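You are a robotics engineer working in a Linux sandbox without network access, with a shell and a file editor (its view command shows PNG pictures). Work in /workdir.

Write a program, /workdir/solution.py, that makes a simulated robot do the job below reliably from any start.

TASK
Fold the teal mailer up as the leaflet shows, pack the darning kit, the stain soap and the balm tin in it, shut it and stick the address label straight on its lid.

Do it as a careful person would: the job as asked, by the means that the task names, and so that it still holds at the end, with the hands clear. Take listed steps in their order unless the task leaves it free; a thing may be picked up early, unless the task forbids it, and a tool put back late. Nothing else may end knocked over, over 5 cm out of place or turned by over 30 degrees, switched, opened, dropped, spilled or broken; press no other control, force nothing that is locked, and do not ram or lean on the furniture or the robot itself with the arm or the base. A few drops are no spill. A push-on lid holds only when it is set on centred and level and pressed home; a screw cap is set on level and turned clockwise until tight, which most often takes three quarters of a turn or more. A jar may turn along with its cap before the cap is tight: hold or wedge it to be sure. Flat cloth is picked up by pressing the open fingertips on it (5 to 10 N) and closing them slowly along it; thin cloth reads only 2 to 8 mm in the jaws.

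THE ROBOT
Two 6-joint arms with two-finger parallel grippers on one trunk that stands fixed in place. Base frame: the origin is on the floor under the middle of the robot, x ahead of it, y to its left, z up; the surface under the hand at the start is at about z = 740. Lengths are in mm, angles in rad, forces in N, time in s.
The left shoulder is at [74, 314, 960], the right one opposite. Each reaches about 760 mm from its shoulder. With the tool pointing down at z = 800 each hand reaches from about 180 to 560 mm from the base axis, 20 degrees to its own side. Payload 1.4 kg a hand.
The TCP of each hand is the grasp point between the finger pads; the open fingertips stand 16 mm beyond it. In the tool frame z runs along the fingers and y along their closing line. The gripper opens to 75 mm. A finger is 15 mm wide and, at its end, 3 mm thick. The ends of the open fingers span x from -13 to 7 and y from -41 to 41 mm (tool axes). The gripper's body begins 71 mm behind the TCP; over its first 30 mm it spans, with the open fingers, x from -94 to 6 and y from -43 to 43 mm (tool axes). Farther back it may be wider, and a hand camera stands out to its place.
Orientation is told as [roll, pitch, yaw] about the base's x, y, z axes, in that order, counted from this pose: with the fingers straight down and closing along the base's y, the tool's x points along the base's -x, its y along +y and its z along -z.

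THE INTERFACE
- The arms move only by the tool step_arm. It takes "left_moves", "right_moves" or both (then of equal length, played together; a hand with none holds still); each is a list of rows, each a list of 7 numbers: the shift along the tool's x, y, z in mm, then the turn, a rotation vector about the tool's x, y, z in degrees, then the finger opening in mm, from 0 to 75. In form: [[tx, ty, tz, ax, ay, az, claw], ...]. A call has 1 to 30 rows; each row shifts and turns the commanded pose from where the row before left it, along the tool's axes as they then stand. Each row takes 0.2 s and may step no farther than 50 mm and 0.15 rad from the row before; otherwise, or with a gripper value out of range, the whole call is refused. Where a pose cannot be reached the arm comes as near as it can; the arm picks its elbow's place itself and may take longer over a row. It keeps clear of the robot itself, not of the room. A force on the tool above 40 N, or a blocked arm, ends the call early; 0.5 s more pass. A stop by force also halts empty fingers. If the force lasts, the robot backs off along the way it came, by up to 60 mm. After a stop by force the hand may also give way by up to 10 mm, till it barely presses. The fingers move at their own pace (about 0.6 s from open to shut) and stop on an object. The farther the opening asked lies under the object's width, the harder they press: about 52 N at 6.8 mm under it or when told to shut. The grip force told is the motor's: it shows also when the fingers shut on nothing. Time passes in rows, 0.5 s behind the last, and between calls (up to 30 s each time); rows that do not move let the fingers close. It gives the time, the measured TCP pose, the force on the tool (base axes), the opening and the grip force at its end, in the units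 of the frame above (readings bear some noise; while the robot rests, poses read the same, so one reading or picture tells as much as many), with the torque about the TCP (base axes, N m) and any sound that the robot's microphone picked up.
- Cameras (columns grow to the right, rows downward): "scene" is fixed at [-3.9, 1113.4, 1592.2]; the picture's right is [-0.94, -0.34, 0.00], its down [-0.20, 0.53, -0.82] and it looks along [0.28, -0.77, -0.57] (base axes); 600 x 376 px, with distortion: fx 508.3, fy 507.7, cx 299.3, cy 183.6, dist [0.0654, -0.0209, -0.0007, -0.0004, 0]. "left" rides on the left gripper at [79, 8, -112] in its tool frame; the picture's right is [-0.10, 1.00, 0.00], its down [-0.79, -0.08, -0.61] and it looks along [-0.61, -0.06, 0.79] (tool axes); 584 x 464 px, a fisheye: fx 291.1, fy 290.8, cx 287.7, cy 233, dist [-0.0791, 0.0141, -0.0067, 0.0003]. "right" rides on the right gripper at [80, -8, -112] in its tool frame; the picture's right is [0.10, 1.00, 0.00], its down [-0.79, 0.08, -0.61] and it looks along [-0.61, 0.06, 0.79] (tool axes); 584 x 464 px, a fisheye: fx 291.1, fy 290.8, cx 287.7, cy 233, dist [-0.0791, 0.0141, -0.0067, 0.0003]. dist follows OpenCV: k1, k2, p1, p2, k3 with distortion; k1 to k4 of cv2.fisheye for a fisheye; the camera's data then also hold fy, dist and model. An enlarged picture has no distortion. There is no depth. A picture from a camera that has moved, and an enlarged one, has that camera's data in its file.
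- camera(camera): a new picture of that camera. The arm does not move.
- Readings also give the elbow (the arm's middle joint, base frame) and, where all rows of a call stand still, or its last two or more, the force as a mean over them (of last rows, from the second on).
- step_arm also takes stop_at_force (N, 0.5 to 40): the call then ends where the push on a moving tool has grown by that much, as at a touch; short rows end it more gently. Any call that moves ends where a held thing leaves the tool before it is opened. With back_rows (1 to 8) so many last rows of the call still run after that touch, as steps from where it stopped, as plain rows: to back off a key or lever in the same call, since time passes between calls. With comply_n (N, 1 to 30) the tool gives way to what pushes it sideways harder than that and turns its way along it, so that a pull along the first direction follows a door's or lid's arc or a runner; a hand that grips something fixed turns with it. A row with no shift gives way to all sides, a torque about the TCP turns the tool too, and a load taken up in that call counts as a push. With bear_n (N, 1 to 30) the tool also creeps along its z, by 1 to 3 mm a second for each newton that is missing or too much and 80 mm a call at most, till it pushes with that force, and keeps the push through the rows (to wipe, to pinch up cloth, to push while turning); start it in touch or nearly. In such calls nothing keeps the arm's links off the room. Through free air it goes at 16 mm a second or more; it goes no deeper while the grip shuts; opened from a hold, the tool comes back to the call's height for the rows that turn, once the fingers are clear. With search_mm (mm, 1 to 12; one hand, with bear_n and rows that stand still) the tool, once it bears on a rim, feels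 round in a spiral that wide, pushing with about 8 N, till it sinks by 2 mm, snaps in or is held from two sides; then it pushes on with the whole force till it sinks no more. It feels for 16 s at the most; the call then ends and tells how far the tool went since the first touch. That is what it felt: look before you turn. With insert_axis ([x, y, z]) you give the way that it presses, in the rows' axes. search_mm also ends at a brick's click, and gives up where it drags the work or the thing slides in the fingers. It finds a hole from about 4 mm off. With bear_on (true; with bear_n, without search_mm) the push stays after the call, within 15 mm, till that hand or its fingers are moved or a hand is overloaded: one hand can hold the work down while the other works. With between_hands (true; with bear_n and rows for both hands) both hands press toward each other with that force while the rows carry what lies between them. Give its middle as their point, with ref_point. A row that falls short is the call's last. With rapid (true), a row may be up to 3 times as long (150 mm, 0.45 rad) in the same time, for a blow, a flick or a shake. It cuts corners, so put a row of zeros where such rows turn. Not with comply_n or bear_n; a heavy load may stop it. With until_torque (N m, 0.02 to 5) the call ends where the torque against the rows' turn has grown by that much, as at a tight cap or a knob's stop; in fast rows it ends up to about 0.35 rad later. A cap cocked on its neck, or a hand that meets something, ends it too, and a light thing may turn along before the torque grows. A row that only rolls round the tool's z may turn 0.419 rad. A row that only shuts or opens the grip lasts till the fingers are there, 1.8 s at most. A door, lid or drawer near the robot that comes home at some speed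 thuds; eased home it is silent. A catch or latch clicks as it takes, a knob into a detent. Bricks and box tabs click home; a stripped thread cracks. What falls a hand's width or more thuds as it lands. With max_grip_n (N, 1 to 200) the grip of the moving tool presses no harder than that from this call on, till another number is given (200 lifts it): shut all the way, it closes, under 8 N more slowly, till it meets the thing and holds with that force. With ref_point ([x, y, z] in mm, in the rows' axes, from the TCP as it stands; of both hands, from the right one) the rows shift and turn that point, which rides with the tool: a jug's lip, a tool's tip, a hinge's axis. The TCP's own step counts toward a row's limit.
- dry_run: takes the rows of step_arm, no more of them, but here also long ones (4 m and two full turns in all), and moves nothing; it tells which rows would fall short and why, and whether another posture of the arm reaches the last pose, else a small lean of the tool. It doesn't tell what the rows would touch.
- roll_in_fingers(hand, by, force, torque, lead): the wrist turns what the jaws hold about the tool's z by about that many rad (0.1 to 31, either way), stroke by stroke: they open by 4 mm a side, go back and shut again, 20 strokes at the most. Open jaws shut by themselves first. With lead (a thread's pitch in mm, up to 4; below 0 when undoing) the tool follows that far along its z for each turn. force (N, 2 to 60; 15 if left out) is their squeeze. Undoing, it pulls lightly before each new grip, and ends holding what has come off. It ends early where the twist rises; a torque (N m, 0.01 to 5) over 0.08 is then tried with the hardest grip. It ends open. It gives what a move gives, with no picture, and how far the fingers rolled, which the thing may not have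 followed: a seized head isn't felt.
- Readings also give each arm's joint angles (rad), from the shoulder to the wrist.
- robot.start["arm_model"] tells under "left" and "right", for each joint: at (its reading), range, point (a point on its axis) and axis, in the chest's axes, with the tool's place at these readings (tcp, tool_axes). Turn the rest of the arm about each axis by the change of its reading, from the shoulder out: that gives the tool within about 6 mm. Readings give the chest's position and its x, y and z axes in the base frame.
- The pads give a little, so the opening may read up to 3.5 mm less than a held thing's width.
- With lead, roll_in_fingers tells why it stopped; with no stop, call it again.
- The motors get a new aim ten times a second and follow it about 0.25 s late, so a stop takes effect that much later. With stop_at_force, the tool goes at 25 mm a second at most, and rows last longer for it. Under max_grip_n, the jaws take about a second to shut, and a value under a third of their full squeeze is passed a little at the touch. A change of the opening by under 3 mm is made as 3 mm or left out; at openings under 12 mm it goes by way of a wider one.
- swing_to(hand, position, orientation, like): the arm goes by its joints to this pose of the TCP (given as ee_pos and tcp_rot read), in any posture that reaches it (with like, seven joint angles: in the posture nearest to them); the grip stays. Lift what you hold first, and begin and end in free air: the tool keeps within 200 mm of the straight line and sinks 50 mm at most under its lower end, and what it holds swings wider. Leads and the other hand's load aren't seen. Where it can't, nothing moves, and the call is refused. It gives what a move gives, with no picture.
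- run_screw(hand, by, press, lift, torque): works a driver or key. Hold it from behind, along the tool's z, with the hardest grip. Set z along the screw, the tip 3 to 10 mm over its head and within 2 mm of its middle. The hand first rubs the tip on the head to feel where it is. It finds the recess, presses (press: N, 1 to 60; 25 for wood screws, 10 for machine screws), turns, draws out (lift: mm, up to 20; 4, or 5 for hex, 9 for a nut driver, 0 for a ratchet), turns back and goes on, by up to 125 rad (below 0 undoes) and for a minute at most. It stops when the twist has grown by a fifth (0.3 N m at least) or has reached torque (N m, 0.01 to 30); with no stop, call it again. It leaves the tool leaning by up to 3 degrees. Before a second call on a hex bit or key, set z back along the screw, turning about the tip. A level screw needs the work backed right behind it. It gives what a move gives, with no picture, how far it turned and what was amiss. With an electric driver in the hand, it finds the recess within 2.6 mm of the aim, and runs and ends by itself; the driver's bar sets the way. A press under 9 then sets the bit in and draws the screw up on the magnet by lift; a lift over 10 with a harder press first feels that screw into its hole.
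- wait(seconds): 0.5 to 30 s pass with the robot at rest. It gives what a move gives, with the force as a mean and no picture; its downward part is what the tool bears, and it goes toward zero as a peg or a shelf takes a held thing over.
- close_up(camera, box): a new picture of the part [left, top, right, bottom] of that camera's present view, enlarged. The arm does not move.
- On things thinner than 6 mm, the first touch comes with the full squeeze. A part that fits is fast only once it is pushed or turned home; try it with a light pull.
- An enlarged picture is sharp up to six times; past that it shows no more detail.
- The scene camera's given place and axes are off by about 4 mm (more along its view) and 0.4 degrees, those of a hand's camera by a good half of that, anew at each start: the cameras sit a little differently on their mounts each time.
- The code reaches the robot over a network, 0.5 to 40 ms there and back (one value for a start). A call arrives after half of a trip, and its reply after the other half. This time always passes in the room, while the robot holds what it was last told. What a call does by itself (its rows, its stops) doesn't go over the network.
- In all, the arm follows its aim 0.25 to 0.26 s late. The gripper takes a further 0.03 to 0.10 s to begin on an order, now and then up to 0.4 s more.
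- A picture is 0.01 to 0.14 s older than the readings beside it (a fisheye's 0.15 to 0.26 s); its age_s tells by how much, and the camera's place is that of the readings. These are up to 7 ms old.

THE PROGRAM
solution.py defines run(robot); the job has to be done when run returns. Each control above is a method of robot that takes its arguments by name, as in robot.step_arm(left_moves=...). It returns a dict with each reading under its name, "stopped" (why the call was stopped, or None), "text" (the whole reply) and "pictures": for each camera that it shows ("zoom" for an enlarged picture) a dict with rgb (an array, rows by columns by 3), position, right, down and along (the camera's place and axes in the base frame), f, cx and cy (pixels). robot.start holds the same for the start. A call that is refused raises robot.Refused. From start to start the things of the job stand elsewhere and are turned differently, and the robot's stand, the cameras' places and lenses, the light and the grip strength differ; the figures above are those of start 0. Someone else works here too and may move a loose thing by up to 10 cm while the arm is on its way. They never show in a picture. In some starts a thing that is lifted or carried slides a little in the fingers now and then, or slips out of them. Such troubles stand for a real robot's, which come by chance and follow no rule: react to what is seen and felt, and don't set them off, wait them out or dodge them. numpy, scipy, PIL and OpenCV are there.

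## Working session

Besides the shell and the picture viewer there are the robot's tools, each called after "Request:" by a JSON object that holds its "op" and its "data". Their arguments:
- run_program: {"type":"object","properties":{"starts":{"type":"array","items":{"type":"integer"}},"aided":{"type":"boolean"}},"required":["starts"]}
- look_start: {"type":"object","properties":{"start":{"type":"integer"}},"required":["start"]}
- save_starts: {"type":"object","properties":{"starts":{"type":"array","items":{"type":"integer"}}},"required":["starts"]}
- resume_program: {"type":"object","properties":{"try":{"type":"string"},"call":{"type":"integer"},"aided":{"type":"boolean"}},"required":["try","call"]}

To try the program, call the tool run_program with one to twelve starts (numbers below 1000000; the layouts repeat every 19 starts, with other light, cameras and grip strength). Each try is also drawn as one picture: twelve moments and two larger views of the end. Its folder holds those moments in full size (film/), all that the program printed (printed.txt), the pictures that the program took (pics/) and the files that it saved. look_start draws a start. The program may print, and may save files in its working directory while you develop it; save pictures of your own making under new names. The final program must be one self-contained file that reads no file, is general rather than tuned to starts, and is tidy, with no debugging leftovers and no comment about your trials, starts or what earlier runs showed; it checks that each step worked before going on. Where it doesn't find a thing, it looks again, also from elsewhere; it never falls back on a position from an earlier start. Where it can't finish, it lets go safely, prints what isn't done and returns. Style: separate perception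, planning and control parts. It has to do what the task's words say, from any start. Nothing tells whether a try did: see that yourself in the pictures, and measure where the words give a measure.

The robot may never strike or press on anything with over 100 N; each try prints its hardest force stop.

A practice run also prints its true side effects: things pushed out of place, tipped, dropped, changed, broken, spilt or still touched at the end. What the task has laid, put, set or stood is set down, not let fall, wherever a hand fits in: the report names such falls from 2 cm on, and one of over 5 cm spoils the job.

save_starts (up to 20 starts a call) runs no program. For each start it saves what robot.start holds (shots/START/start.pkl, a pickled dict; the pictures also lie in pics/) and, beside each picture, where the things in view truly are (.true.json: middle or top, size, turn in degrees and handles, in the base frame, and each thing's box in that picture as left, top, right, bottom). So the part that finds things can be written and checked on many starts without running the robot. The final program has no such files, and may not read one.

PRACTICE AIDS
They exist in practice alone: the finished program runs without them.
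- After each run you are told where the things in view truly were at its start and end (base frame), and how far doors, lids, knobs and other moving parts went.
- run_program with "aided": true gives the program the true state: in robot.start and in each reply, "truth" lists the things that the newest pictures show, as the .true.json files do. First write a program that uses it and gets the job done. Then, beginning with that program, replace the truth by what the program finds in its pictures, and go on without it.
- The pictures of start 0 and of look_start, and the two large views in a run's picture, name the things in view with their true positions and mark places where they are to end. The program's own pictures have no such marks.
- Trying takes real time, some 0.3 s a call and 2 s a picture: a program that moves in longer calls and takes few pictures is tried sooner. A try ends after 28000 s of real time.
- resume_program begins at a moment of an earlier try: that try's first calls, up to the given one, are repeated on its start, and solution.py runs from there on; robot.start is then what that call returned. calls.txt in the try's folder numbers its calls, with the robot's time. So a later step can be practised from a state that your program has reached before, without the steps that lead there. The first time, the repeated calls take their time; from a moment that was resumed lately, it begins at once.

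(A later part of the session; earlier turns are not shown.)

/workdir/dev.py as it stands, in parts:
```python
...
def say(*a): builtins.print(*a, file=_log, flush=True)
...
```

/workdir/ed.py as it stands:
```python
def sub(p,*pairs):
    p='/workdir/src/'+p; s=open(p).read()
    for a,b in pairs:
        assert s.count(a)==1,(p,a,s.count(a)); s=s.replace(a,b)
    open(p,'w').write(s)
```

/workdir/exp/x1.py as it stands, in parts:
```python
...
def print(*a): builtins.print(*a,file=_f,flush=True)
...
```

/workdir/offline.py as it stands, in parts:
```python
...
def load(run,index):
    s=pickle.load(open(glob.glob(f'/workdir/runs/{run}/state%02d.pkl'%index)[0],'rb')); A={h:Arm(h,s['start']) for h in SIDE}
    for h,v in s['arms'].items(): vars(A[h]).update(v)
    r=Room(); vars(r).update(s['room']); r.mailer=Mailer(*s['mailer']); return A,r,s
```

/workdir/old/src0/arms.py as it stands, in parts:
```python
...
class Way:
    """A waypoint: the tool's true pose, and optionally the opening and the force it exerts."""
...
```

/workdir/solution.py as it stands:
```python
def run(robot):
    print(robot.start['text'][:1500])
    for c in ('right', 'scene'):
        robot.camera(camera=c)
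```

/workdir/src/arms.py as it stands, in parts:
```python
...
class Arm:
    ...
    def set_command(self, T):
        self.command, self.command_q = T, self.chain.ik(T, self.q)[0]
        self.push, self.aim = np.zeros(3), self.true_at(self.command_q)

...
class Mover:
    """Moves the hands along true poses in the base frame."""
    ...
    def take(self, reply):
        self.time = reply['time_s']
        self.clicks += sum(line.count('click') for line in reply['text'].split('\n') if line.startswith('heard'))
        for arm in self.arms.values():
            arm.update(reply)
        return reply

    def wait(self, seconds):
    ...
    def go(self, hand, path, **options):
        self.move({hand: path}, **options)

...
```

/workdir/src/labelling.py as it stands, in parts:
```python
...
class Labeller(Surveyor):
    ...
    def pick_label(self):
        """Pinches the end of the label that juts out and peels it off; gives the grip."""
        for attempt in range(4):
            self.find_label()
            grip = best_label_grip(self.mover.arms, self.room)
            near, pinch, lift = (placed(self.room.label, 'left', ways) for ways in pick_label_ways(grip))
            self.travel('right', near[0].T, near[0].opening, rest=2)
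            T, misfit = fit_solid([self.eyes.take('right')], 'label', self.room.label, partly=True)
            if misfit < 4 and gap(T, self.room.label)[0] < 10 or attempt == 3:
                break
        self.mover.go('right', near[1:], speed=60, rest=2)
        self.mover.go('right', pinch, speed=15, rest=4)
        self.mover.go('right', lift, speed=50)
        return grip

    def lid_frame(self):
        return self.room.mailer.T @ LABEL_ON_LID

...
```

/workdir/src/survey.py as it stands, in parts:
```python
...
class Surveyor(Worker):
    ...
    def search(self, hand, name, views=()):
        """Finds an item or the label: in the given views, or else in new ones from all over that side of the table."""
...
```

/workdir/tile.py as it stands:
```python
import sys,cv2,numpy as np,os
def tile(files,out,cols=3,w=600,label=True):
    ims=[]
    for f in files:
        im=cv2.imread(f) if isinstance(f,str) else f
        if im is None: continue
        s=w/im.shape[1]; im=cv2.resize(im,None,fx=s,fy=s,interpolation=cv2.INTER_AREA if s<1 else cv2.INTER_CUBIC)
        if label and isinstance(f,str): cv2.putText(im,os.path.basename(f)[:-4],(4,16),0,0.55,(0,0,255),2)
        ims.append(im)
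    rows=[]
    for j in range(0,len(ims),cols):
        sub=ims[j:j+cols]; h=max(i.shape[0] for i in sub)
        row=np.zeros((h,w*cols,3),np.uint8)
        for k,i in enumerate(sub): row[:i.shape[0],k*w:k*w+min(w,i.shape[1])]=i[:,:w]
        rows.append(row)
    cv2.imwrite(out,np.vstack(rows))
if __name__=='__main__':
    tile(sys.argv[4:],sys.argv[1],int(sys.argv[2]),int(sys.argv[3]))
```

```bash
cd /workdir && cp /tmp/final_v6.py solution.py; python3 - <<'E'
import pickle
s=pickle.load(open('shots/0/start.pkl','rb'))
for j in s['arm_model']['right']['joints'] if 'joints' in s['arm_model']['right'] else s['arm_model']['right']: print(j if not isinstance(j,dict) else j.get('range'))
E
ls runs/154_start141/pics; python3 tile.py /tmp/t.png 2 600 $(ls runs/154_start141/pics/*.png | tail -2); cat src/worker.py; cat src/job.py
```

```text
at
range
point
axis
slides
tcp
tool_axes
443_right.json
443_right.png
444_scene.json
444_scene.png
import numpy as np
from geom import *
from mailer import *
from arms import *
from body import *
from outline import *
from things import *
from eyes import *
from room import *
from plans import *
from stages import *

LYING = (8, 8, 1, 0.2, 0.2, 4)
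SHOVED = (50, 50, 1, 0.2, 0.2, 15)
TIPPED = (10, 10, 6, 3, 6, 4)


class Worker:
    """Gets about and looks round."""

    def __init__(self, robot):
        self.mover = Mover(robot)
        self.eyes = Eyes(robot, self.mover)
        self.room = Room()
        self.places, self.stage = {}, None

    def router(self, hand, opening=None, margin=0.0):
        other = self.mover[OTHER[hand]]
        opening = self.mover[hand].opening if opening is None else opening
        return Router(self.mover[hand], opening, taken_up(other, other.q, other.command_q, other.width),
                      [(T, half + margin) for T, half in self.room.blocks()])

    def travel(self, hand, goal, opening=None, rest=0, margin=0.0):
        """Takes the hand through free air to a pose or a posture; margin makes room for what it holds."""
        arm = self.mover[hand]
        if goal.shape == (4, 4):
            seed = arm.posture(goal)
            q, error = arm.joints_for(goal, arm.command_q if seed is None else seed)
            if error > 12:
                raise Trouble(f'the {hand} hand cannot reach {np.round(goal[:3, 3])}')
            goal = q
        widest = max(arm.opening, opening or 0)
        for attempt in range(3):
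            router = self.router(hand, widest, margin)
            try:
                return self.mover.swing(hand, router.route(arm.command_q, goal, 15 * attempt), opening, rest)
            except Stopped:
                if attempt == 2:
                    raise

    def rest(self, hand):
        """Takes the hand up and out of the way."""
        self.travel(hand, pose((270, SIDE[hand] * 400, TABLE + 230), DOWN))

    def at(self, hand, ways):
        return placed(self.room.mailer.T, hand, ways)

    def follow(self, hand, ways, **options):
        """Straight through ways that are given in the mailer's frame."""
        self.mover.go(hand, self.at(hand, ways), **options)

    def reach(self, hand, ways, **options):
        """Through free air to the first of the ways in the mailer's frame, then straight through the others."""
        self.travel(hand, self.at(hand, ways[0]).T, ways[0].opening)
        self.follow(hand, ways[1:] or ways, **options)

    def back_off(self, hand, opening, distance):
        """Stops pushing, opens the jaws and draws the hand back along its fingers."""
        self.mover.go(hand, [Way(push=NO_PUSH), Way(opening=opening), self.mover[hand].aim @ pose((0, 0, -distance))])

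    def pinch(self, hand, least, most):
        """Shuts the jaws; tells whether they hold something of the expected thickness."""
        self.mover.go(hand, Way(opening=0), rest=3)
        return least < self.mover[hand].width < most

    def expect(self, folds=None, T=None):
        self.room.mailer = self.room.mailer.changed(T, folds)

    def fold(self, name):
        return self.room.mailer.folds[name]

    def view_from(self, hand, target, distances, slopes, near=None, shun=(), size=45.0):
        """A picture of the target from a free posture, near the given one and away from the shunned eyes."""
        router = self.router(hand)
        near = self.mover[hand].q if near is None else near
        points = (vantage_points(router, target, distances, slopes, size=size)
                  or vantage_points(router, target, distances, slopes, 1800, 1, size)
                  or vantage_points(router, target, (200, 480), (25, 90), 900, size=size))
        points.sort(key=lambda p: router.distance(p[0], near)
                    + sum(3 * max(0, 160 - np.linalg.norm(p[1] - eye)) for eye in shun))
        for q, _ in points[:3]:
            try:
                self.travel(hand, q, rest=2)
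                return self.eyes.take(hand)
            except Trouble:
                continue
        raise Trouble(f'the {hand} hand finds no place to look from')

    def accept(self, fit, spread):
        T = fit.mailer.T
        self.room.mailer = fit.mailer if spread is TIPPED else fit.mailer.changed(pose(T[:3, 3], rot(EZ, heading(T))))
        return fit

    def inspect(self, hand, loose=None, near=None, spread=LYING, target=(0, 0, 50), slopes=(35, 80)):
        """Finds the mailer anew, with the loose folds, from near a way that the hand is about to take."""
        guess, views, loose = self.room.mailer, [], loose or {}
        if spread is not TIPPED:
            guess = guess.changed(levelled(guess.T))
        near = None if near is None else self.mover[hand].posture(self.at(hand, near).T)
        for attempt in range(4):
            far = 70 * (attempt > 1)
            views.append(self.view_from(hand, apply(guess.T, target), (260 + far, 340 + far), slopes, near,
                                        [view.pose[:3, 3] for view in views]))
            fit = fit_mailer(views, guess, spread, loose)
            if fit.support < 0.7 and spread is not TIPPED:
                fit = max(fit, fit_mailer(views, guess, SHOVED, loose), key=lambda f: f.support)
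            if fit.support > 0.8 - 0.06 * attempt and fit.doubt[[0, 1, 5]].max() < 1 + 0.2 * attempt:
                return self.accept(fit, spread)
        raise Trouble('the mailer does not look as it should')

    def approach(self, starts, loose=None, margin=0.0):
        """Takes the hands to where their ways start, and makes sure from there that the free mailer has not moved."""
        first = next(iter(starts))
        for attempt in range(4):
            for hand in reversed(starts):
                self.travel(hand, self.at(hand, starts[hand]).T, starts[hand].opening, 2 * (hand == first), margin)
            fit = Fit([self.eyes.take(first)], self.room.mailer, (3, 3, 1, 0.2, 0.2, 1.5), loose or {}, reach=12.0)
            if fit.support > 0.6 - 0.1 * attempt:
                return self.accept(fit, LYING)
            self.inspect(first, loose, starts[first])
        raise Trouble('the mailer does not stay where it is')
from functools import partial
from packing import *
from closing import *
from labelling import *


class Job(Packer, Closer, Labeller):
    def side(self, hand):
        return [partial(step, hand) for step in (self.fold_ears, self.raise_flap, self.roll_wall, self.lock_wall)]

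    def parts(self):
        """The parts of the job in their order, each with its steps."""
        return {'finding the things': [self.survey, self.make_room],
                'raising the back wall': [self.drag_blank, self.grip_lid, self.crease_back_wall],
                'raising the front wall': [self.raise_front_wall],
                'folding the left wall': self.side('left'),
                'folding the right wall': [self.change_hands, *self.side('right')],
                'packing the three items': [self.pack],
                'shutting the lid': [self.crease_tuck, self.fold_wings, self.shut_lid],
                'sticking the label on': [self.stick_label, self.smooth_label]}

    def withdraw(self, hand):
        """Lets go of the mailer and draws the hand out of it."""
        arm = self.mover[hand]
        self.mover.go(hand, Way(arm.pose, push=NO_PUSH), speed=60, rest=1, max_grip_n=200)
        if self.router(hand).clearance(arm.command_q[None])[0] < 20:
            self.back_off(hand, min(arm.width + 25, 75), 70)

    def let_go(self):
        """Puts down what is carried and takes the hands clear, as far as that can be done."""
        for action in (self.put_back, *(partial(step, hand) for hand in SIDE for step in (self.withdraw, self.rest))):
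            try:
                action()
            except (Trouble, self.mover.robot.Refused) as trouble:
                print(f'While letting go: {trouble}.')


def run(robot):
    job = Job(robot)
    to_do = job.parts()
    try:
        for part, steps in list(to_do.items()):
            for step in steps:
                step()
            del to_do[part]
    except (Trouble, robot.Refused) as trouble:
        print(f'Stopped: {trouble}. Not done: {", ".join(to_do)}.')
        job.let_go()
    else:
        print('The mailer is folded, packed, shut and labelled.')
```

View /tmp/t.png

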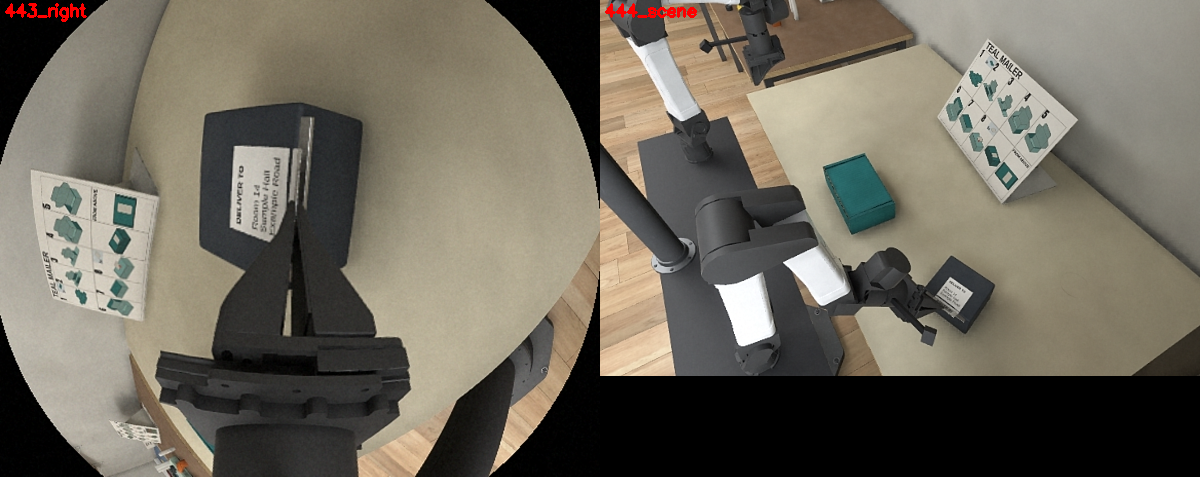

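```bash
cd /workdir && cat > /tmp/e.py <<'E'
import sys; sys.path.insert(0,'/workdir')
from ed import sub
sub('arms.py',
("""                for arm in self.arms.values():
                    arm.set_command(arm.read)
                if 'left the tool' not in stopped or resumed > 3:
""","""                done = int((re.findall(r'row (\\d+)', stopped) or [30])[0])
                for arm in self.arms.values():
                    arm.set_command(arm.read)
                for h, r in rows.items():
                    self[h].opening = r[:max(done, 1)][-1][1].opening
                if 'left the tool' not in stopped or resumed > 3:
"""),
("""                done = int(re.search(r'row (\\d+)', stopped).group(1))
""",""))
sub('labelling.py',
("""        self.mover.go('right', pinch, speed=15, rest=4)
        self.mover.go('right', lift, speed=50)
""","""        try:
            self.mover.go('right', pinch, speed=15, rest=4)
        except Stopped:
            self.mover.go('right', Way(opening=0), rest=4)
        self.mover.go('right', lift, speed=50)
"""))
E
python3 /tmp/e.py; grep -n "Stopped" src/*.py; ls -d runs/1[3-5]* | while read d; do n=$(ls $d/state* 2>/dev/null | wc -l); [ $n -gt 0 ] && echo $d $n; done | tail -12; sed -n 1,200p dev.py | grep -n "state\|resume" | head -20
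```

```text
src/arms.py:9:class Stopped(Trouble):
src/arms.py:232:            raise Stopped(f'the {" and ".join(paths)} hand was stopped on its way')
src/arms.py:250:            raise Stopped(f'the {hand} arm was stopped on its way')
src/job.py:47:        print(f'Stopped: {trouble}. Not done: {", ".join(to_do)}.')
src/labelling.py:27:        except Stopped:
src/labelling.py:92:            with suppress(Stopped):
src/worker.py:47:            except Stopped:
runs/137_start46 2
runs/139_start113 7
runs/140_start113 2
runs/141_start113 2
runs/144_start125 1
runs/145_start101 1
runs/145_start109 1
runs/145_start115 1
runs/145_start122 1
runs/145_start125 1
runs/145_start128 1
runs/151_start55 2
44:    state = dict(index=index, G=spy.G, all=spy.all, calls=spy.kcall, start={k: v for k, v in spy.first.items() if k != 'truth'},
49:    os.makedirs('/tmp/states', exist_ok=True); pickle.dump(state, open('/tmp/states/' + spy.key, 'wb')); pickle.dump(state, open('state%02d.pkl' % index, 'wb'))
52:    near = [f for f in os.listdir('/tmp/states') if (np.abs(np.array(f.split('_'), float) - want) <= (.25, 1, 1)).all()]
53:    return pickle.load(open(max(('/tmp/states/' + f for f in near), key=os.path.getmtime), 'rb'))
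```

```bash
cd /workdir && cat src/closing.py src/folding.py
```

```text
import numpy as np
from folding import *


class Closer(Folder):
    """Folds the lid's flaps and shuts the box."""

    def against(self, holder, ways, share, axes=(1, 1, 0)):
        """The holding hand's answer to the pushes of the working hand's ways."""
        return [Way(push=self.mover[holder].push - share * way.push * axes) for way in ways]

    def on_lid(self, hand, ways):
        """Ways in the base frame, from ways that are laid out for an upright lid."""
        lean = panel_pose('lid', {'back': 90, 'lid': self.fold('lid')}) @ inv(panel_pose('lid', {'back': 90}))
        return placed(self.room.mailer.T @ lean, hand, ways)

    def inspect_lid(self, hand, loose, near):
        if hand == 'right':
            self.inspect_held(hand, {'lid': 6} | loose, near, (30, 0, 100))
        else:
            self.inspect(hand, {'lid': 6} | loose, near, target=(30, 0, 100))

    def twist(self, hand, name, ways, rest_angle):
        """Breaks a flap's crease by turning the jaws about it, which leaves the lid nearly unloaded."""
        ways_in, twist, ways_out = ways
        self.inspect_lid(hand, {name: 4}, ways_in[0])
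        for attempt in range(3):
            self.travel(hand, self.on_lid(hand, ways_in[0]).T, ways_in[0].opening)
            self.mover.go(hand, self.on_lid(hand, ways_in[1:]), rest=1)
            self.follow(hand, twist, rest=2)
            self.mover.wait(1)
            self.follow(hand, ways_out)
            self.expect({name: rest_angle})
            self.inspect_lid(hand, {name: 20}, ways_out[-1])
            if self.fold(name) > 30:
                return
        raise Trouble(f'the {name} cannot be creased')

    def crease_tuck(self):
        self.hold_wall()
        self.carry('left', 'tuck', 22)
        self.twist('right', 'tuck', tuck_twist_ways(), 45)
        self.rest('right')
        self.carry('left', 'shut', 18)

    def fold_wing(self, hand):
        """Creases a wing and lays it on the lid, where the jaws then hold both."""
        holder, name = OTHER[hand], f'{hand} wing'
        self.twist(hand, name, wing_twist_ways(), 48)
        for attempt in range(3):
            near, fold = wing_fold_ways(min(self.fold(name), 65))
            self.reach(hand, near, rest=1)
            fold = self.at(hand, fold)
            self.mover.move({hand: fold, holder: self.against(holder, fold, 0.7)}, speed=60, rest=3)
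            if 4 < self.mover[hand].width < 16:
                self.expect({name: 172, 'lid': 3})
                return
            self.follow(hand, wing_release_ways(3), speed=70)
            self.inspect_lid(hand, {name: 30}, near[0])
        raise Trouble(f'the {name} cannot be folded')

    def fold_wings(self):
        self.fold_wing('right')
        self.follow('left', [Way(push=NO_PUSH), Way(opening=40), wall_hold_way(90)])
        self.mover.go('right', Way(push=(0, 0, -4)))
        self.fold_wing('left')
        self.mover.wait(8)
        self.follow('left', wing_release_ways(3), speed=70)
        self.expect({'left wing': 100})

    def tighten_knee(self):
        """Narrows the grip across tuck flap and lid till the flap is folded far enough to pass the front wall."""
        for attempt in range(3):
            self.expect({'tuck': 110, 'left wing': 102, 'right wing': 104})
            self.inspect('right', {'lid': 8, 'tuck': 12}, target=(0, 0, 100), slopes=(20, 65))
            if self.fold('tuck') > 107:
                return
            narrower = np.clip(0.7 * (113 - self.fold('tuck')), 4, 9)
            self.mover.go('left', Way(opening=self.mover['left'].opening - narrower), rest=3)

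    def shut_lid(self):
        """The right hand lowers the lid halfway; the left one folds the tuck flap under, leads it in and presses."""
        self.rest('left')
        self.follow('right', [lower_lid_way(3, 0, 7)] + [lower_lid_way(a, 2, 7) for a in (15, 30, 46)], turn=20, rest=2)
        self.expect({'lid': 44})
        self.inspect('left', {'lid': 6, 'tuck': 8}, knee_ways(44, 42)[0][0], target=(0, 0, 100))
        lid = self.fold('lid')
        near, fold, lower = knee_ways(lid, min(self.fold('tuck'), 52))
        self.reach('left', near, rest=1)
        fold = self.at('left', fold)
        self.mover.move({'left': fold, 'right': self.against('right', fold, 0.8, 1)}, speed=50, rest=2)
        self.mover.move({'left': self.at('left', lower[0]), 'right': Way(push=(0, 0, -2))}, speed=50, rest=3)
        self.follow('right', wing_release_ways(lid), speed=70)
        self.tighten_knee()
        self.follow('left', lower[1:], speed=40, turn=20, rest=1)
        self.follow('left', lid_down_ways(), speed=50, turn=25, rest=1)
        self.expect({'lid': 90, 'tuck': 90, 'left wing': 90, 'right wing': 90})
        self.rest('right')
        self.press_lid()

    def press_lid(self):
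        self.inspect('left', {'lid': 15}, press_lid_way(90, under=40))
        if self.fold('lid') < 70:
            raise Trouble('the tuck flap has not gone into the box')
        self.reach('left', [press_lid_way(90, under=under) for under in (45, 12, -3)], speed=60, rest=1)
        for force in (9, 14, 20):
            self.mover.press('left', force, rest=3)
            if apply(self.mover['left'].pose, (0, 0, TIP))[2] < self.room.mailer.T[2, 3] + LID_TOP + 3:
                break
        self.mover.wait(10)
        self.follow('left', [Way(push=NO_PUSH), press_lid_way(90, under=60)])
        self.expect({'lid': 90})
import numpy as np
from worker import *


class Folder(Worker):
    """Folds the flat blank up into an open box. Each crease is taken far beyond square, since it springs back."""
    LEEWAY = 15.0

    def drag_blank(self):
        arms = self.mover.arms
        for attempt in range(4):
            self.inspect('left', near=scoop_ways()[0], target=(80, 40, 0))
            here, goal = self.room.mailer.T, self.places['scoop']
            if attempt or best_drag(arms, here, goal, self.room.fixed())[0] < 2:
                goal = place_for_scoop(arms, self.room.fixed(), here)
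            room = STAGES['scoop'].room(arms, here, self.room.fixed())
            near_enough = attempt > 0 or np.hypot(*gap(here, goal)) < 20
            if np.allclose(here, goal, atol=0.01) or near_enough and room > 8 - 5 * attempt:
                return
            ways = best_drag(arms, here, goal, self.room.fixed())[1]
            self.approach({h: ways[h][0] for h in SIDE})
            self.mover.move({h: self.at(h, ways[h][1]) for h in SIDE}, rest=1)
            self.mover.move({h: self.at(h, ways[h][2:4]) for h in SIDE}, speed=40)
            self.mover.move({h: placed(goal, h, ways[h][4]) for h in SIDE}, speed=60, turn=15, rest=2)
            self.mover.move({h: placed(goal, h, ways[h][5:]) for h in SIDE})
            self.expect(T=goal)
        raise Trouble('the blank cannot be drawn into reach')

    def scoop(self):
        """Gets a finger of the left hand under the lid's wing."""
        scoop, stop = scoop_ways(), backstop_ways()
        self.approach({'left': scoop[0], 'right': stop[0]})
        self.mover.move({'left': self.at('left', scoop[1]), 'right': self.at('right', stop[1])}, rest=1)
        self.mover.move({'left': self.at('left', scoop[2:4]), 'right': self.at('right', stop[2:4])}, speed=50, rest=2)
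        for way in scoop[4:]:
            self.follow('left', way, speed=50)
        self.follow('right', stop[4:])

    def grip_lid(self):
        """Raises the lid with the back wall, and pinches it with the left hand."""
        loose = {'back': 10, 'lid': 4, 'left wing': 6}
        for attempt in range(5):
            start = max(self.fold('back') - 8, 10)
            if start > 10:
                self.reach('left', [raise_lid_way(start, 70), raise_lid_way(start)])
            else:
                self.scoop()
            pin = max((pin_base_ways(x) for x in (0, 7, 14, 21)),
                      key=lambda ways: min(room_for(self.mover.arms, 'right', self.at('right', ways), []), 10))
            self.inspect('right', loose, pin[0], TIPPED, (60, 0, 0))
            self.expect(T=levelled(self.room.mailer.T))
            self.reach('right', pin, speed=70, rest=1)
            rise = [raise_lid_way(a) for a in (10, 20, 35, 50, 65, 80) if a >= start]
            self.follow('left', rise + [lid_way(78, 7, opening=30)])
            self.follow('left', lid_way(82, 8), rest=3)
            held = 1.2 < self.mover['left'].width < 4.5
            if not held:
                self.back_off('left', 50, 90)
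            self.follow('right', [Way(push=NO_PUSH), pin[0]])
            self.expect({'back': 80 if held else 20, 'lid': 7 * held, 'left wing': 0})
            self.rest('right')
            if held:
                return
            self.inspect('left', loose | {'back': 25}, scoop_ways()[0], target=(80, 40, 0))
        raise Trouble('the lid cannot be raised')

    def crease_back_wall(self):
        """The left hand lays the lid over the base, and the right one presses the back wall down."""
        goal, right = self.places['back'], self.mover['right']
        over = (self.at('left', [lid_way(62, 4)])
                + placed(self.places['upright'] @ pose((8, 0, 0)), 'left', [lid_way(62, 4)])
                + placed(self.places['upright'], 'left', [lid_way(85, 8), lid_way(106, 8)])
                + placed(goal, 'left', [lid_way(114, 8), lid_way(126, 9), lid_way(141, 9), Way(push=(0, 0, -3))]))
        self.mover.go('left', over, speed=60, turn=20, rest=2)
        self.expect({'back': 138, 'lid': 8}, goal)
        self.inspect('right', {'back': 4, 'lid': 5}, press_back_way(138, 50))
        mailer = self.room.mailer
        grip = inv(mailer.T @ panel_pose('lid', mailer.folds)) @ self.mover['left'].pose
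        self.reach('right', [press_back_way(138, 50), press_back_way(138, 6)], rest=1)
        for angle, force in ((141, 8), (146, 16), (150, 22), (154, 24), (156, 27), (157, 30)):
            self.mover.move({'right': self.at('right', press_back_way(angle, force=force)),
                             'left': self.at('left', lid_way(angle, min(4, 155 - angle), grip, push=(0, 0, -2)))},
                            speed=50, rest=3)
            if force >= 24:
                self.mover.wait(12)
                if apply(right.pose, (0, 0, TIP))[2] < mailer.T[2, 3] + 18:
                    break
        self.follow('right', [press_back_way(146), press_back_way(138, 10), press_back_way(138, 50)])
        self.rest('right')
        self.follow('left', lid_way(125, 5, grip), speed=80, turn=25)
        self.mover.go('left', placed(self.places['front'], 'left', lid_way(102, 2)), speed=80, turn=25)
        self.expect({'back': 100, 'lid': 0, 'left back ear': -44, 'right back ear': -44}, self.places['front'])

    def raise_front_wall(self):
        """The left hand rocks the mailer by its lid, so that the right one can pinch the front wall and bend it up."""
        goal = self.places['front']
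        self.mover.go('left', placed(goal, 'left', [lid_way(92), lid_way(80, tilt=10), lid_way(74, tilt=26)]),
                      speed=80, turn=20, rest=2)
        self.expect({'back': 82, 'lid': -8}, goal @ rocked(22))
        for attempt in range(3):
            self.inspect('right', {'back': 10, 'lid': 10, 'left back ear': 12, 'right back ear': 12},
                         front_way(0, 28, 75, 90), TIPPED, (-30, 0, 20))
            tilt = np.degrees(np.arcsin(-self.room.mailer.T[2, 0]))
            self.reach('right', [front_way(0, 50 - tilt, 75, back) for back in (80, 0)], rest=1)
            if self.pinch('right', 1.2, 8):
                break
            self.back_off('right', 75, 80)
        else:
            raise Trouble('the front wall cannot be gripped')
        level, steps = levelled(self.room.mailer.T @ inv(rocked(tilt))), ((16, 40), (7, 65), (0, 90))
        bend = [placed(level @ rocked(t), 'right', front_way(a)) for t, a in steps]
        lower = placed(goal, 'left', [lid_way(88 - t / 2, tilt=t) for t, _ in steps] + [Way()])
        self.mover.move({'right': bend + [Way(push=(0, 0, -8))], 'left': lower}, turn=25, rest=2)
        if self.mover['right'].width < 1.2:
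            raise Trouble('the front wall has slipped')
        self.mover.go('left', placed(goal, 'left', wing_back_ways()[:3]), speed=80, rest=3)
        self.mover.go('left', placed(goal, 'left', wing_back_ways()[3:]))
        self.expect({'front': 88, 'back': 88, 'lid': 0}, level)
        self.rest('left')
        self.follow('right', front_way(FRONT_HELD, push=(0, 0, -8)), turn=20)
        self.carry('right', 'left')

    def has_slid(self, hand):
        return gap(self.mover[hand].pose, self.mover[hand].aim)[0] > 18

    def carry(self, hand, stage, force=14.0):
        """Slides the mailer to its place for a stage, and holds it down there."""
        goal, arm, self.stage = self.places[stage], self.mover[hand], stage
        held = arm.aim
        if self.has_slid(hand):
            held = pose(arm.pose[:3, 3], exp_rot(rotvec(arm.pose[:3, :3] @ held[:3, :3].T) * EZ) @ held[:3, :3])
        there = goal @ inv(levelled(self.room.mailer.T)) @ held
        self.mover.go(hand, [Way(held, push=(0, 0, -2)), there], speed=60, turn=20)
        self.mover.press(hand, force)
        self.expect(T=goal)

    def inspect_held(self, hand, loose, near, target):
        """Looks at the mailer that the other hand holds; that hand brings it back where it is off its place."""
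        holder = OTHER[hand]
        fit = self.inspect(hand, loose, near, target=target)
        if not self.has_slid(holder) and gap(self.room.mailer.T, self.places[self.stage])[0] < self.LEEWAY:
            return fit
        self.rest(hand)
        self.carry(holder, self.stage, -self.mover[holder].push[2])
        return self.inspect(hand, loose, near, target=target)

    def inspect_side(self, hand, parts, near):
        loose = {'front': 3, 'back': 5, 'lid': 5} | {f'{hand} {part}': spread for part, spread in parts.items()}
        return self.inspect_held(hand, loose, near, (0, SIDE[hand] * 55, 40))

    def fold_ears(self, hand):
        self.inspect_side(hand, {'back ear': 12}, ear_ways('front')[0][0])
        for wall in ('front', 'back'):
            name = f'{hand} {wall} ear'
            for attempt in range(5):
                approach, fold, away = ear_ways(wall, deep=(hand == 'right') != attempt % 2)
                self.reach(hand, approach, rest=1)
                self.follow(hand, fold, speed=70, rest=2)
                jammed = gap(self.mover[hand].pose, self.mover[hand].aim)[0] > 24 + 3 * attempt
                self.mover.wait(1 if jammed else 8)
                self.follow(hand, away, speed=100)
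                self.expect({name: 10 if jammed else 82})
                view = self.inspect_side(hand, {f'{wall} ear': 25}, away[-1]).views[-1]
                self.expect({name: ear_angle(view, self.room.mailer, name)})
                if not jammed and self.fold(name) > max(78 - 10 * attempt, 58):
                    break
            else:
                raise Trouble(f'the {name} does not stay folded')

    def raise_flap(self, hand):
        """The holding hand tips the mailer, so that this one gets under the side flap and breaks its crease."""
        holder, name = OTHER[hand], f'{hand} outer'
        under, (up, away) = under_flap_ways(hand), raise_flap_ways()
        for attempt in range(3):
            held = self.mover.state(holder)
            tipped = self.at(holder, Way(tipped_for(hand))).T @ inv(self.room.mailer.T) @ held.T
            self.reach(hand, under[:2])
            self.mover.go(holder, [Way(push=NO_PUSH), tipped], turn=15, rest=2)
            self.follow(hand, under[2:], speed=80, rest=1)
            self.mover.go(holder, [held.T, held], turn=15, rest=1)
            self.follow(hand, up, speed=70, rest=2)
            self.follow(hand, away, speed=110)
            self.expect({name: 40})
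            self.inspect_side(hand, {'outer': 20, 'top': 4, 'inner': 4}, roll_ways()[0])
            if self.fold(name) > 22:
                return
        raise Trouble(f'the {hand} side wall cannot be raised')

    def squeeze_wall(self, hand):
        """Shuts the jaws on the double wall, lower down where it does not close."""
        arm = self.mover[hand]
        self.follow(hand, wall_way(32, 0, y=96.5), rest=3)
        for attempt in range(6):
            if arm.width < 10:
                break
            self.follow(hand, [Way(opening=min(arm.width + 7, 75)), wall_way(15, y=97.5)], rest=1)
            self.pinch(hand, 0, 10)
        if not 6 < arm.width < 10:
            raise Trouble(f'the {hand} wall does not close')

    def roll_wall(self, hand):
        """Rolls the flap over the ears and squeezes it into a double wall."""
        self.mover.clicks = 0
        self.reach(hand, roll_ways(self.fold(f'{hand} outer') - 8), speed=70, rest=2)
        self.squeeze_wall(hand)
        self.mover.wait(4)
        self.expect(side_done(hand))

    def seat_tabs(self, hand, T):
        """Slides an eased grip down the closed wall, till it has drawn both tabs into their slots."""
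        arm = self.mover[hand]
        for attempt, grip in enumerate((12, 8, 15, 6, 10)):
            if self.mover.clicks >= 2:
                return
            if attempt:
                self.mover.go(hand, [Way(arm.pose, push=NO_PUSH), Way(opening=18)], rest=1, max_grip_n=200)
                self.mover.go(hand, placed(T, hand, wall_way(32)))
                self.squeeze_wall(hand)
            low = max(apply(inv(T) @ arm.pose, (0, 0, TIP))[2] - 10, 14)
            self.mover.go(hand, Way(opening=0), rest=3, max_grip_n=grip)
            self.mover.go(hand, placed(T, hand, wall_way(low, push=(0, 0, -15))), speed=30, rest=2)

    def lock_wall(self, hand):
        """Seats the inner wall's tabs, and presses the wall's top home."""
        arm, T = self.mover[hand], self.room.mailer.T
        T = T @ pose((0, apply(inv(T) @ arm.pose, (0, 0, 10))[1] - SIDE[hand] * 99.5, 0))
        self.seat_tabs(hand, T)
        self.mover.go(hand, [Way(arm.pose, push=NO_PUSH), Way(opening=30)], rest=1, max_grip_n=200)
        self.mover.go(hand, placed(T, hand, [wall_way(92), wall_top_way(90), wall_top_way(79)]), rest=1)
        for force in (3, 10, 20):
            self.mover.go(hand, placed(T, hand, wall_top_way(70, force)), speed=40, rest=2)
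        self.mover.go(hand, placed(T, hand, [Way(push=NO_PUSH), wall_top_way(100)]))
        if not self.mover.clicks:
            raise Trouble(f'the tabs of the {hand} wall do not click in')

    def hold_wall(self):
        """The left hand takes the box by its left wall."""
        for attempt in range(3):
            self.inspect('left', {'back': 3, 'lid': 5}, wall_hold_way(100))
            self.approach({'left': wall_hold_way(100, 40)})
            self.follow('left', wall_hold_way(), rest=1)
            if self.pinch('left', 6, 11):
                return
            self.follow('left', [Way(opening=40), wall_hold_way(100)])
        raise Trouble('the left wall cannot be gripped')

    def change_hands(self):
        self.hold_wall()
        self.back_off('right', 40, 80)
        self.rest('right')
        self.carry('left', 'right')
```

```bash
cd /workdir && ls runs/*/state1[89].pkl | tail -12; sed -n 38,100p dev.py; git status 2>/dev/null | head -2
```

```text
runs/128_start22/state19.pkl
runs/128_start25/state18.pkl
runs/128_start25/state19.pkl
runs/128_start26/state18.pkl
runs/128_start26/state19.pkl
runs/128_start46/state18.pkl
runs/128_start46/state19.pkl
runs/128_start55/state18.pkl
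runs/128_start55/state19.pkl
runs/128_start56/state18.pkl
runs/128_start56/state19.pkl
runs/129_start26/state19.pkl
    def brief(s):
        T = s.thing('teal mailer'); f = s.folds()
        return '' if T is None else 'TRUE %.0f,%.0f,%.0f t%g %s' % (T[0, 3], T[1, 3], heading(T), s.all['teal mailer']['tilt'], _fs({k: f[k] for k in PANELS if k in f}))
def _where(): return '<'.join('%s:%d' % (f.name, f.lineno) for f in traceback.extract_stack()[::-1] if f.name not in ('_where', 'call', 'send', 'play', 'move', 'go', 'swing', 'run', '<module>', 'wrapped', 'attempt'))[:70]
def _err(T, U, period=360): return 'none' if T is None or U is None else '%s %.0f' % ((inv(U) @ T)[:3, 3], wrap(heading(T) - heading(U), period))
def _save(job, spy, index):
    state = dict(index=index, G=spy.G, all=spy.all, calls=spy.kcall, start={k: v for k, v in spy.first.items() if k != 'truth'},
                 arms={h: {k: v for k, v in vars(a).items() if k != 'chain'} for h, a in job.mover.arms.items()},
                 eyes=(job.eyes.mount, job.eyes.scene_error, job.eyes.table), mailer=(job.room.mailer.T, job.room.mailer.folds),
                 room={k: v for k, v in vars(job.room).items() if k != 'mailer'},
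                 job={k: v for k, v in vars(job).items() if k not in ('mover', 'eyes', 'room')})
    os.makedirs('/tmp/states', exist_ok=True); pickle.dump(state, open('/tmp/states/' + spy.key, 'wb')); pickle.dump(state, open('state%02d.pkl' % index, 'wb'))
def _load(spy):
    want = np.array(_key(spy.start).split('_'), float)
    near = [f for f in os.listdir('/tmp/states') if (np.abs(np.array(f.split('_'), float) - want) <= (.25, 1, 1)).all()]
    return pickle.load(open(max(('/tmp/states/' + f for f in near), key=os.path.getmtime), 'rb'))
def restore(spy, s):
    spy.start, spy.G, spy.all, spy.calls = s['start'], s['G'], s['all'] | spy.all, s['calls']; job = Job(spy)
    for h, v in s['arms'].items(): vars(job.mover[h]).update(v)
    job.eyes.mount, job.eyes.scene_error, job.eyes.table = s['eyes']
    vars(job.room).update(s['room']); job.room.mailer = Mailer(*s['mailer']); vars(job).update(s['job'])
    return job
def run(robot):
    global SPY
    SPY = spy = Spy(robot); first = 0
    if robot.start['time_s'] > 0:
        s = _load(spy); job = restore(spy, s); first = s['index']; job.mover.take(robot.start); spy.key, spy.kcall = _key(robot.start), spy.calls
    else: job = Job(spy)
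    spy.first, spy.job = spy.start, job; t0 = _time.process_time()
    exec(open('/workdir/hooks.py').read(), globals())
    try:
        for i, step in list(enumerate(sum(job.parts().values(), [])))[first:LAST + 1]:
            name = getattr(step, '__name__', None) or step.func.__name__ + str(step.args)
            if i: _save(job, spy, i)
            say('== %d %s call %d t=%.0f' % (i, name, spy.kcall, spy.now), spy.brief())
            step(); after(job, spy, i)
        if spy.key: _save(job, spy, i + 1)
        say('== END call %d t=%.0f cpu %.0f' % (spy.kcall, spy.now, _time.process_time() - t0), spy.brief())
    except Exception as e:
        say('FAIL', repr(e), [(f.name, f.lineno) for f in traceback.extract_tb(e.__traceback__)][1:], 'call', spy.calls, spy.brief())
        failed(job, spy)
        if LET_GO: job.let_go()
```

```bash
cd /workdir && grep "== 19" runs/129_start26/log.txt runs/128_start46/log.txt | cut -c1-120; cat > /tmp/x.py <<'E'
_sa = SPY.robot.step_arm if hasattr(SPY, 'robot') else None
_send = Mover.send; _ONCE = [0]
def _send2(s, rows, options):
    names = [f.name for f in traceback.extract_stack()]
    if 'pick_label' in names and 'right' in rows and rows['right'][-1][1].opening == 0 and not _ONCE[0] and 'travel' not in names:
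        _ONCE[0] = 1
        n = [i for i, r in enumerate(rows['right']) if r[1].opening == 0][0] + 1
        reply, poses = _send(s, {h: r[:n] for h, r in rows.items()}, options)
        reply = dict(reply, stopped='stopped in row %d (right hand): the force on the tool passed its limit at 41 N (the readings are from after the stop); the commanded pose is now the measured one' % n)
        say('INJECTED at row', n, 'width', s['right'].width)
        return reply, poses
    return _send(s, rows, options)
Mover.send = _send2
E
python3 build.py dev
```

```text
runs/129_start26/log.txt:== 19 stick_label call 380 t=838 TRUE 395,23,-5 t0 F89 B91 L91 T88 lfe90 lbe90 lw102 lo90 lt93 
runs/128_start46/log.txt:== 19 stick_label call 409 t=917 TRUE 392,24,-2 t0 F89 B91 L91 T88 lfe90 lbe90 lw102 lo90 lt93 
2925 lines
```

Request:
{"op": "resume_program", "data": {"try": "128_start46", "call": 409, "aided": true}}

```text
start 46: the program ran to its end; ended at 1022 s after 55 calls; force stops 0; side effects: none; picture: runs/155_start46/film.png
truly, at the start (base frame, mm): teal mailer middle [375.0, 11.0, 741.0], turned -107.0 degrees; darning kit middle [364.0, 318.0, 748.0], turned -55.0 degrees; teal mailer inside top [379.0, 10.0, 743.0], turned -107.0 degrees; stain soap middle [547.0, 312.0, 748.0], turned -142.0 degrees; balm tin middle [652.0, 316.0, 748.0], turned 17.0 degrees; address label middle [439.0, -367.0, 815.0], turned -68.0 degrees; label feeder middle [474.0, -353.0, 777.0], turned -68.0 degrees; teal mailer left front ear middle [320.0, 162.0, 741.0], turned to -0.0 degrees (shut 90.0, open 0.0); teal mailer left inner wall middle [437.0, 213.0, 741.0], turned to 0.0 degrees (shut 90.0, open 0.0); teal mailer left wall top middle [426.0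, 178.0, 741.0], turned to 0.0 degrees (shut 90.0, open 0.0); teal mailer left outer wall middle [415.0, 142.0, 741.0], turned to 0.0 degrees (shut 90.0, open 0.0); teal mailer front wall middle [281.0, 39.0, 741.0], turned to 0.0 degrees (shut 90.0, open 0.0); teal mailer left back ear middle [505.0, 105.0, 741.0], turned to 0.0 degrees (shut 90.0, open 0.0); teal mailer right inner wall middle [313.0, -192.0, 741.0], turned to 0.0 degrees (shut 90.0, open 0.0); teal mailer right wall top middle [324.0, -157.0, 741.0], turned to 0.0 degrees (shut 90.0, open 0.0); teal mailer back wall middle [469.0, -18.0, 741.0], turned to -0.0 degrees (shut 90.0, open 0.0)
truly, at the end (base frame, mm): teal mailer middle [391.0, 23.0, 741.0], turned -92.0 degrees; address label middle [385.0, 25.0, 809.0], turned -92.0 degrees; label feeder middle [474.0, -353.0, 777.0], turned -68.0 degrees; teal mailer left wall top middle [395.0, 123.0, 809.0], turned to 92.6 degrees (shut 90.0, open 0.0); teal mailer left outer wall middle [395.0, 126.0, 776.0], turned to 89.6 degrees (shut 90.0, open 0.0); teal mailer left inner wall middle [395.0, 119.0, 776.0], turned to 86.8 degrees (shut 90.0, open 0.0); teal mailer right wall top middle [388.0, -77.0, 809.0], turned to 91.9 degrees (shut 90.0, open 0.0); teal mailer right outer wall middle [388.0, -81.0, 776.0], turned to 89.6 degrees (shut 90.0, open 0.0); teal mailer right inner wall middle [388.0, -74.0, 776.0], turned to 87.5 degrees (shut 90.0, open 0.0); teal mailer front wall middle [327.0, 25.0, 775.0], turned to 89.3 degrees (shut 90.0, open 0.0); teal mailer tuck flap middle [330.0, 25.0, 774.0], turned to 88.6 degrees (shut 90.0, open 0.0); teal mailer lid middle [392.0, 23.0, 807.0], turned to 91.1 degrees (shut 90.0, open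 0.0)
truly, parts that move: teal mailer left front ear turns from 90 (shut) to 0 (open) degrees: -0 at the start, -0 to 156 on the way, 89.6 at the end; teal mailer left inner wall turns from 90 (shut) to 0 (open) degrees: 0 at the start, 0 to 110.4 on the way, 86.8 at the end; teal mailer left wall top turns from 90 (shut) to 0 (open) degrees: 0 at the start, 0 to 97.6 on the way, 92.6 at the end; teal mailer left outer wall turns from 90 (shut) to 0 (open) degrees: 0 at the start, -4.5 to 90.4 on the way, 89.6 at the end; teal mailer front wall turns from 90 (shut) to 0 (open) degrees: 0 at the start, 0 to 90.7 on the way, 89.3 at the end; teal mailer left back ear turns from 90 (shut) to 0 (open) degrees: 0 at the start, -76.3 to 156.3 on the way, 89.6 at the end; teal mailer right inner wall turns from 90 (shut) to 0 (open) degrees: 0 at the start, 0 to 110.9 on the way, 87.5 at the end; teal mailer right wall top turns from 90 (shut) to 0 (open) degrees: 0 at the start, 0 to 97.8 on the way, 91.9 at the end
```

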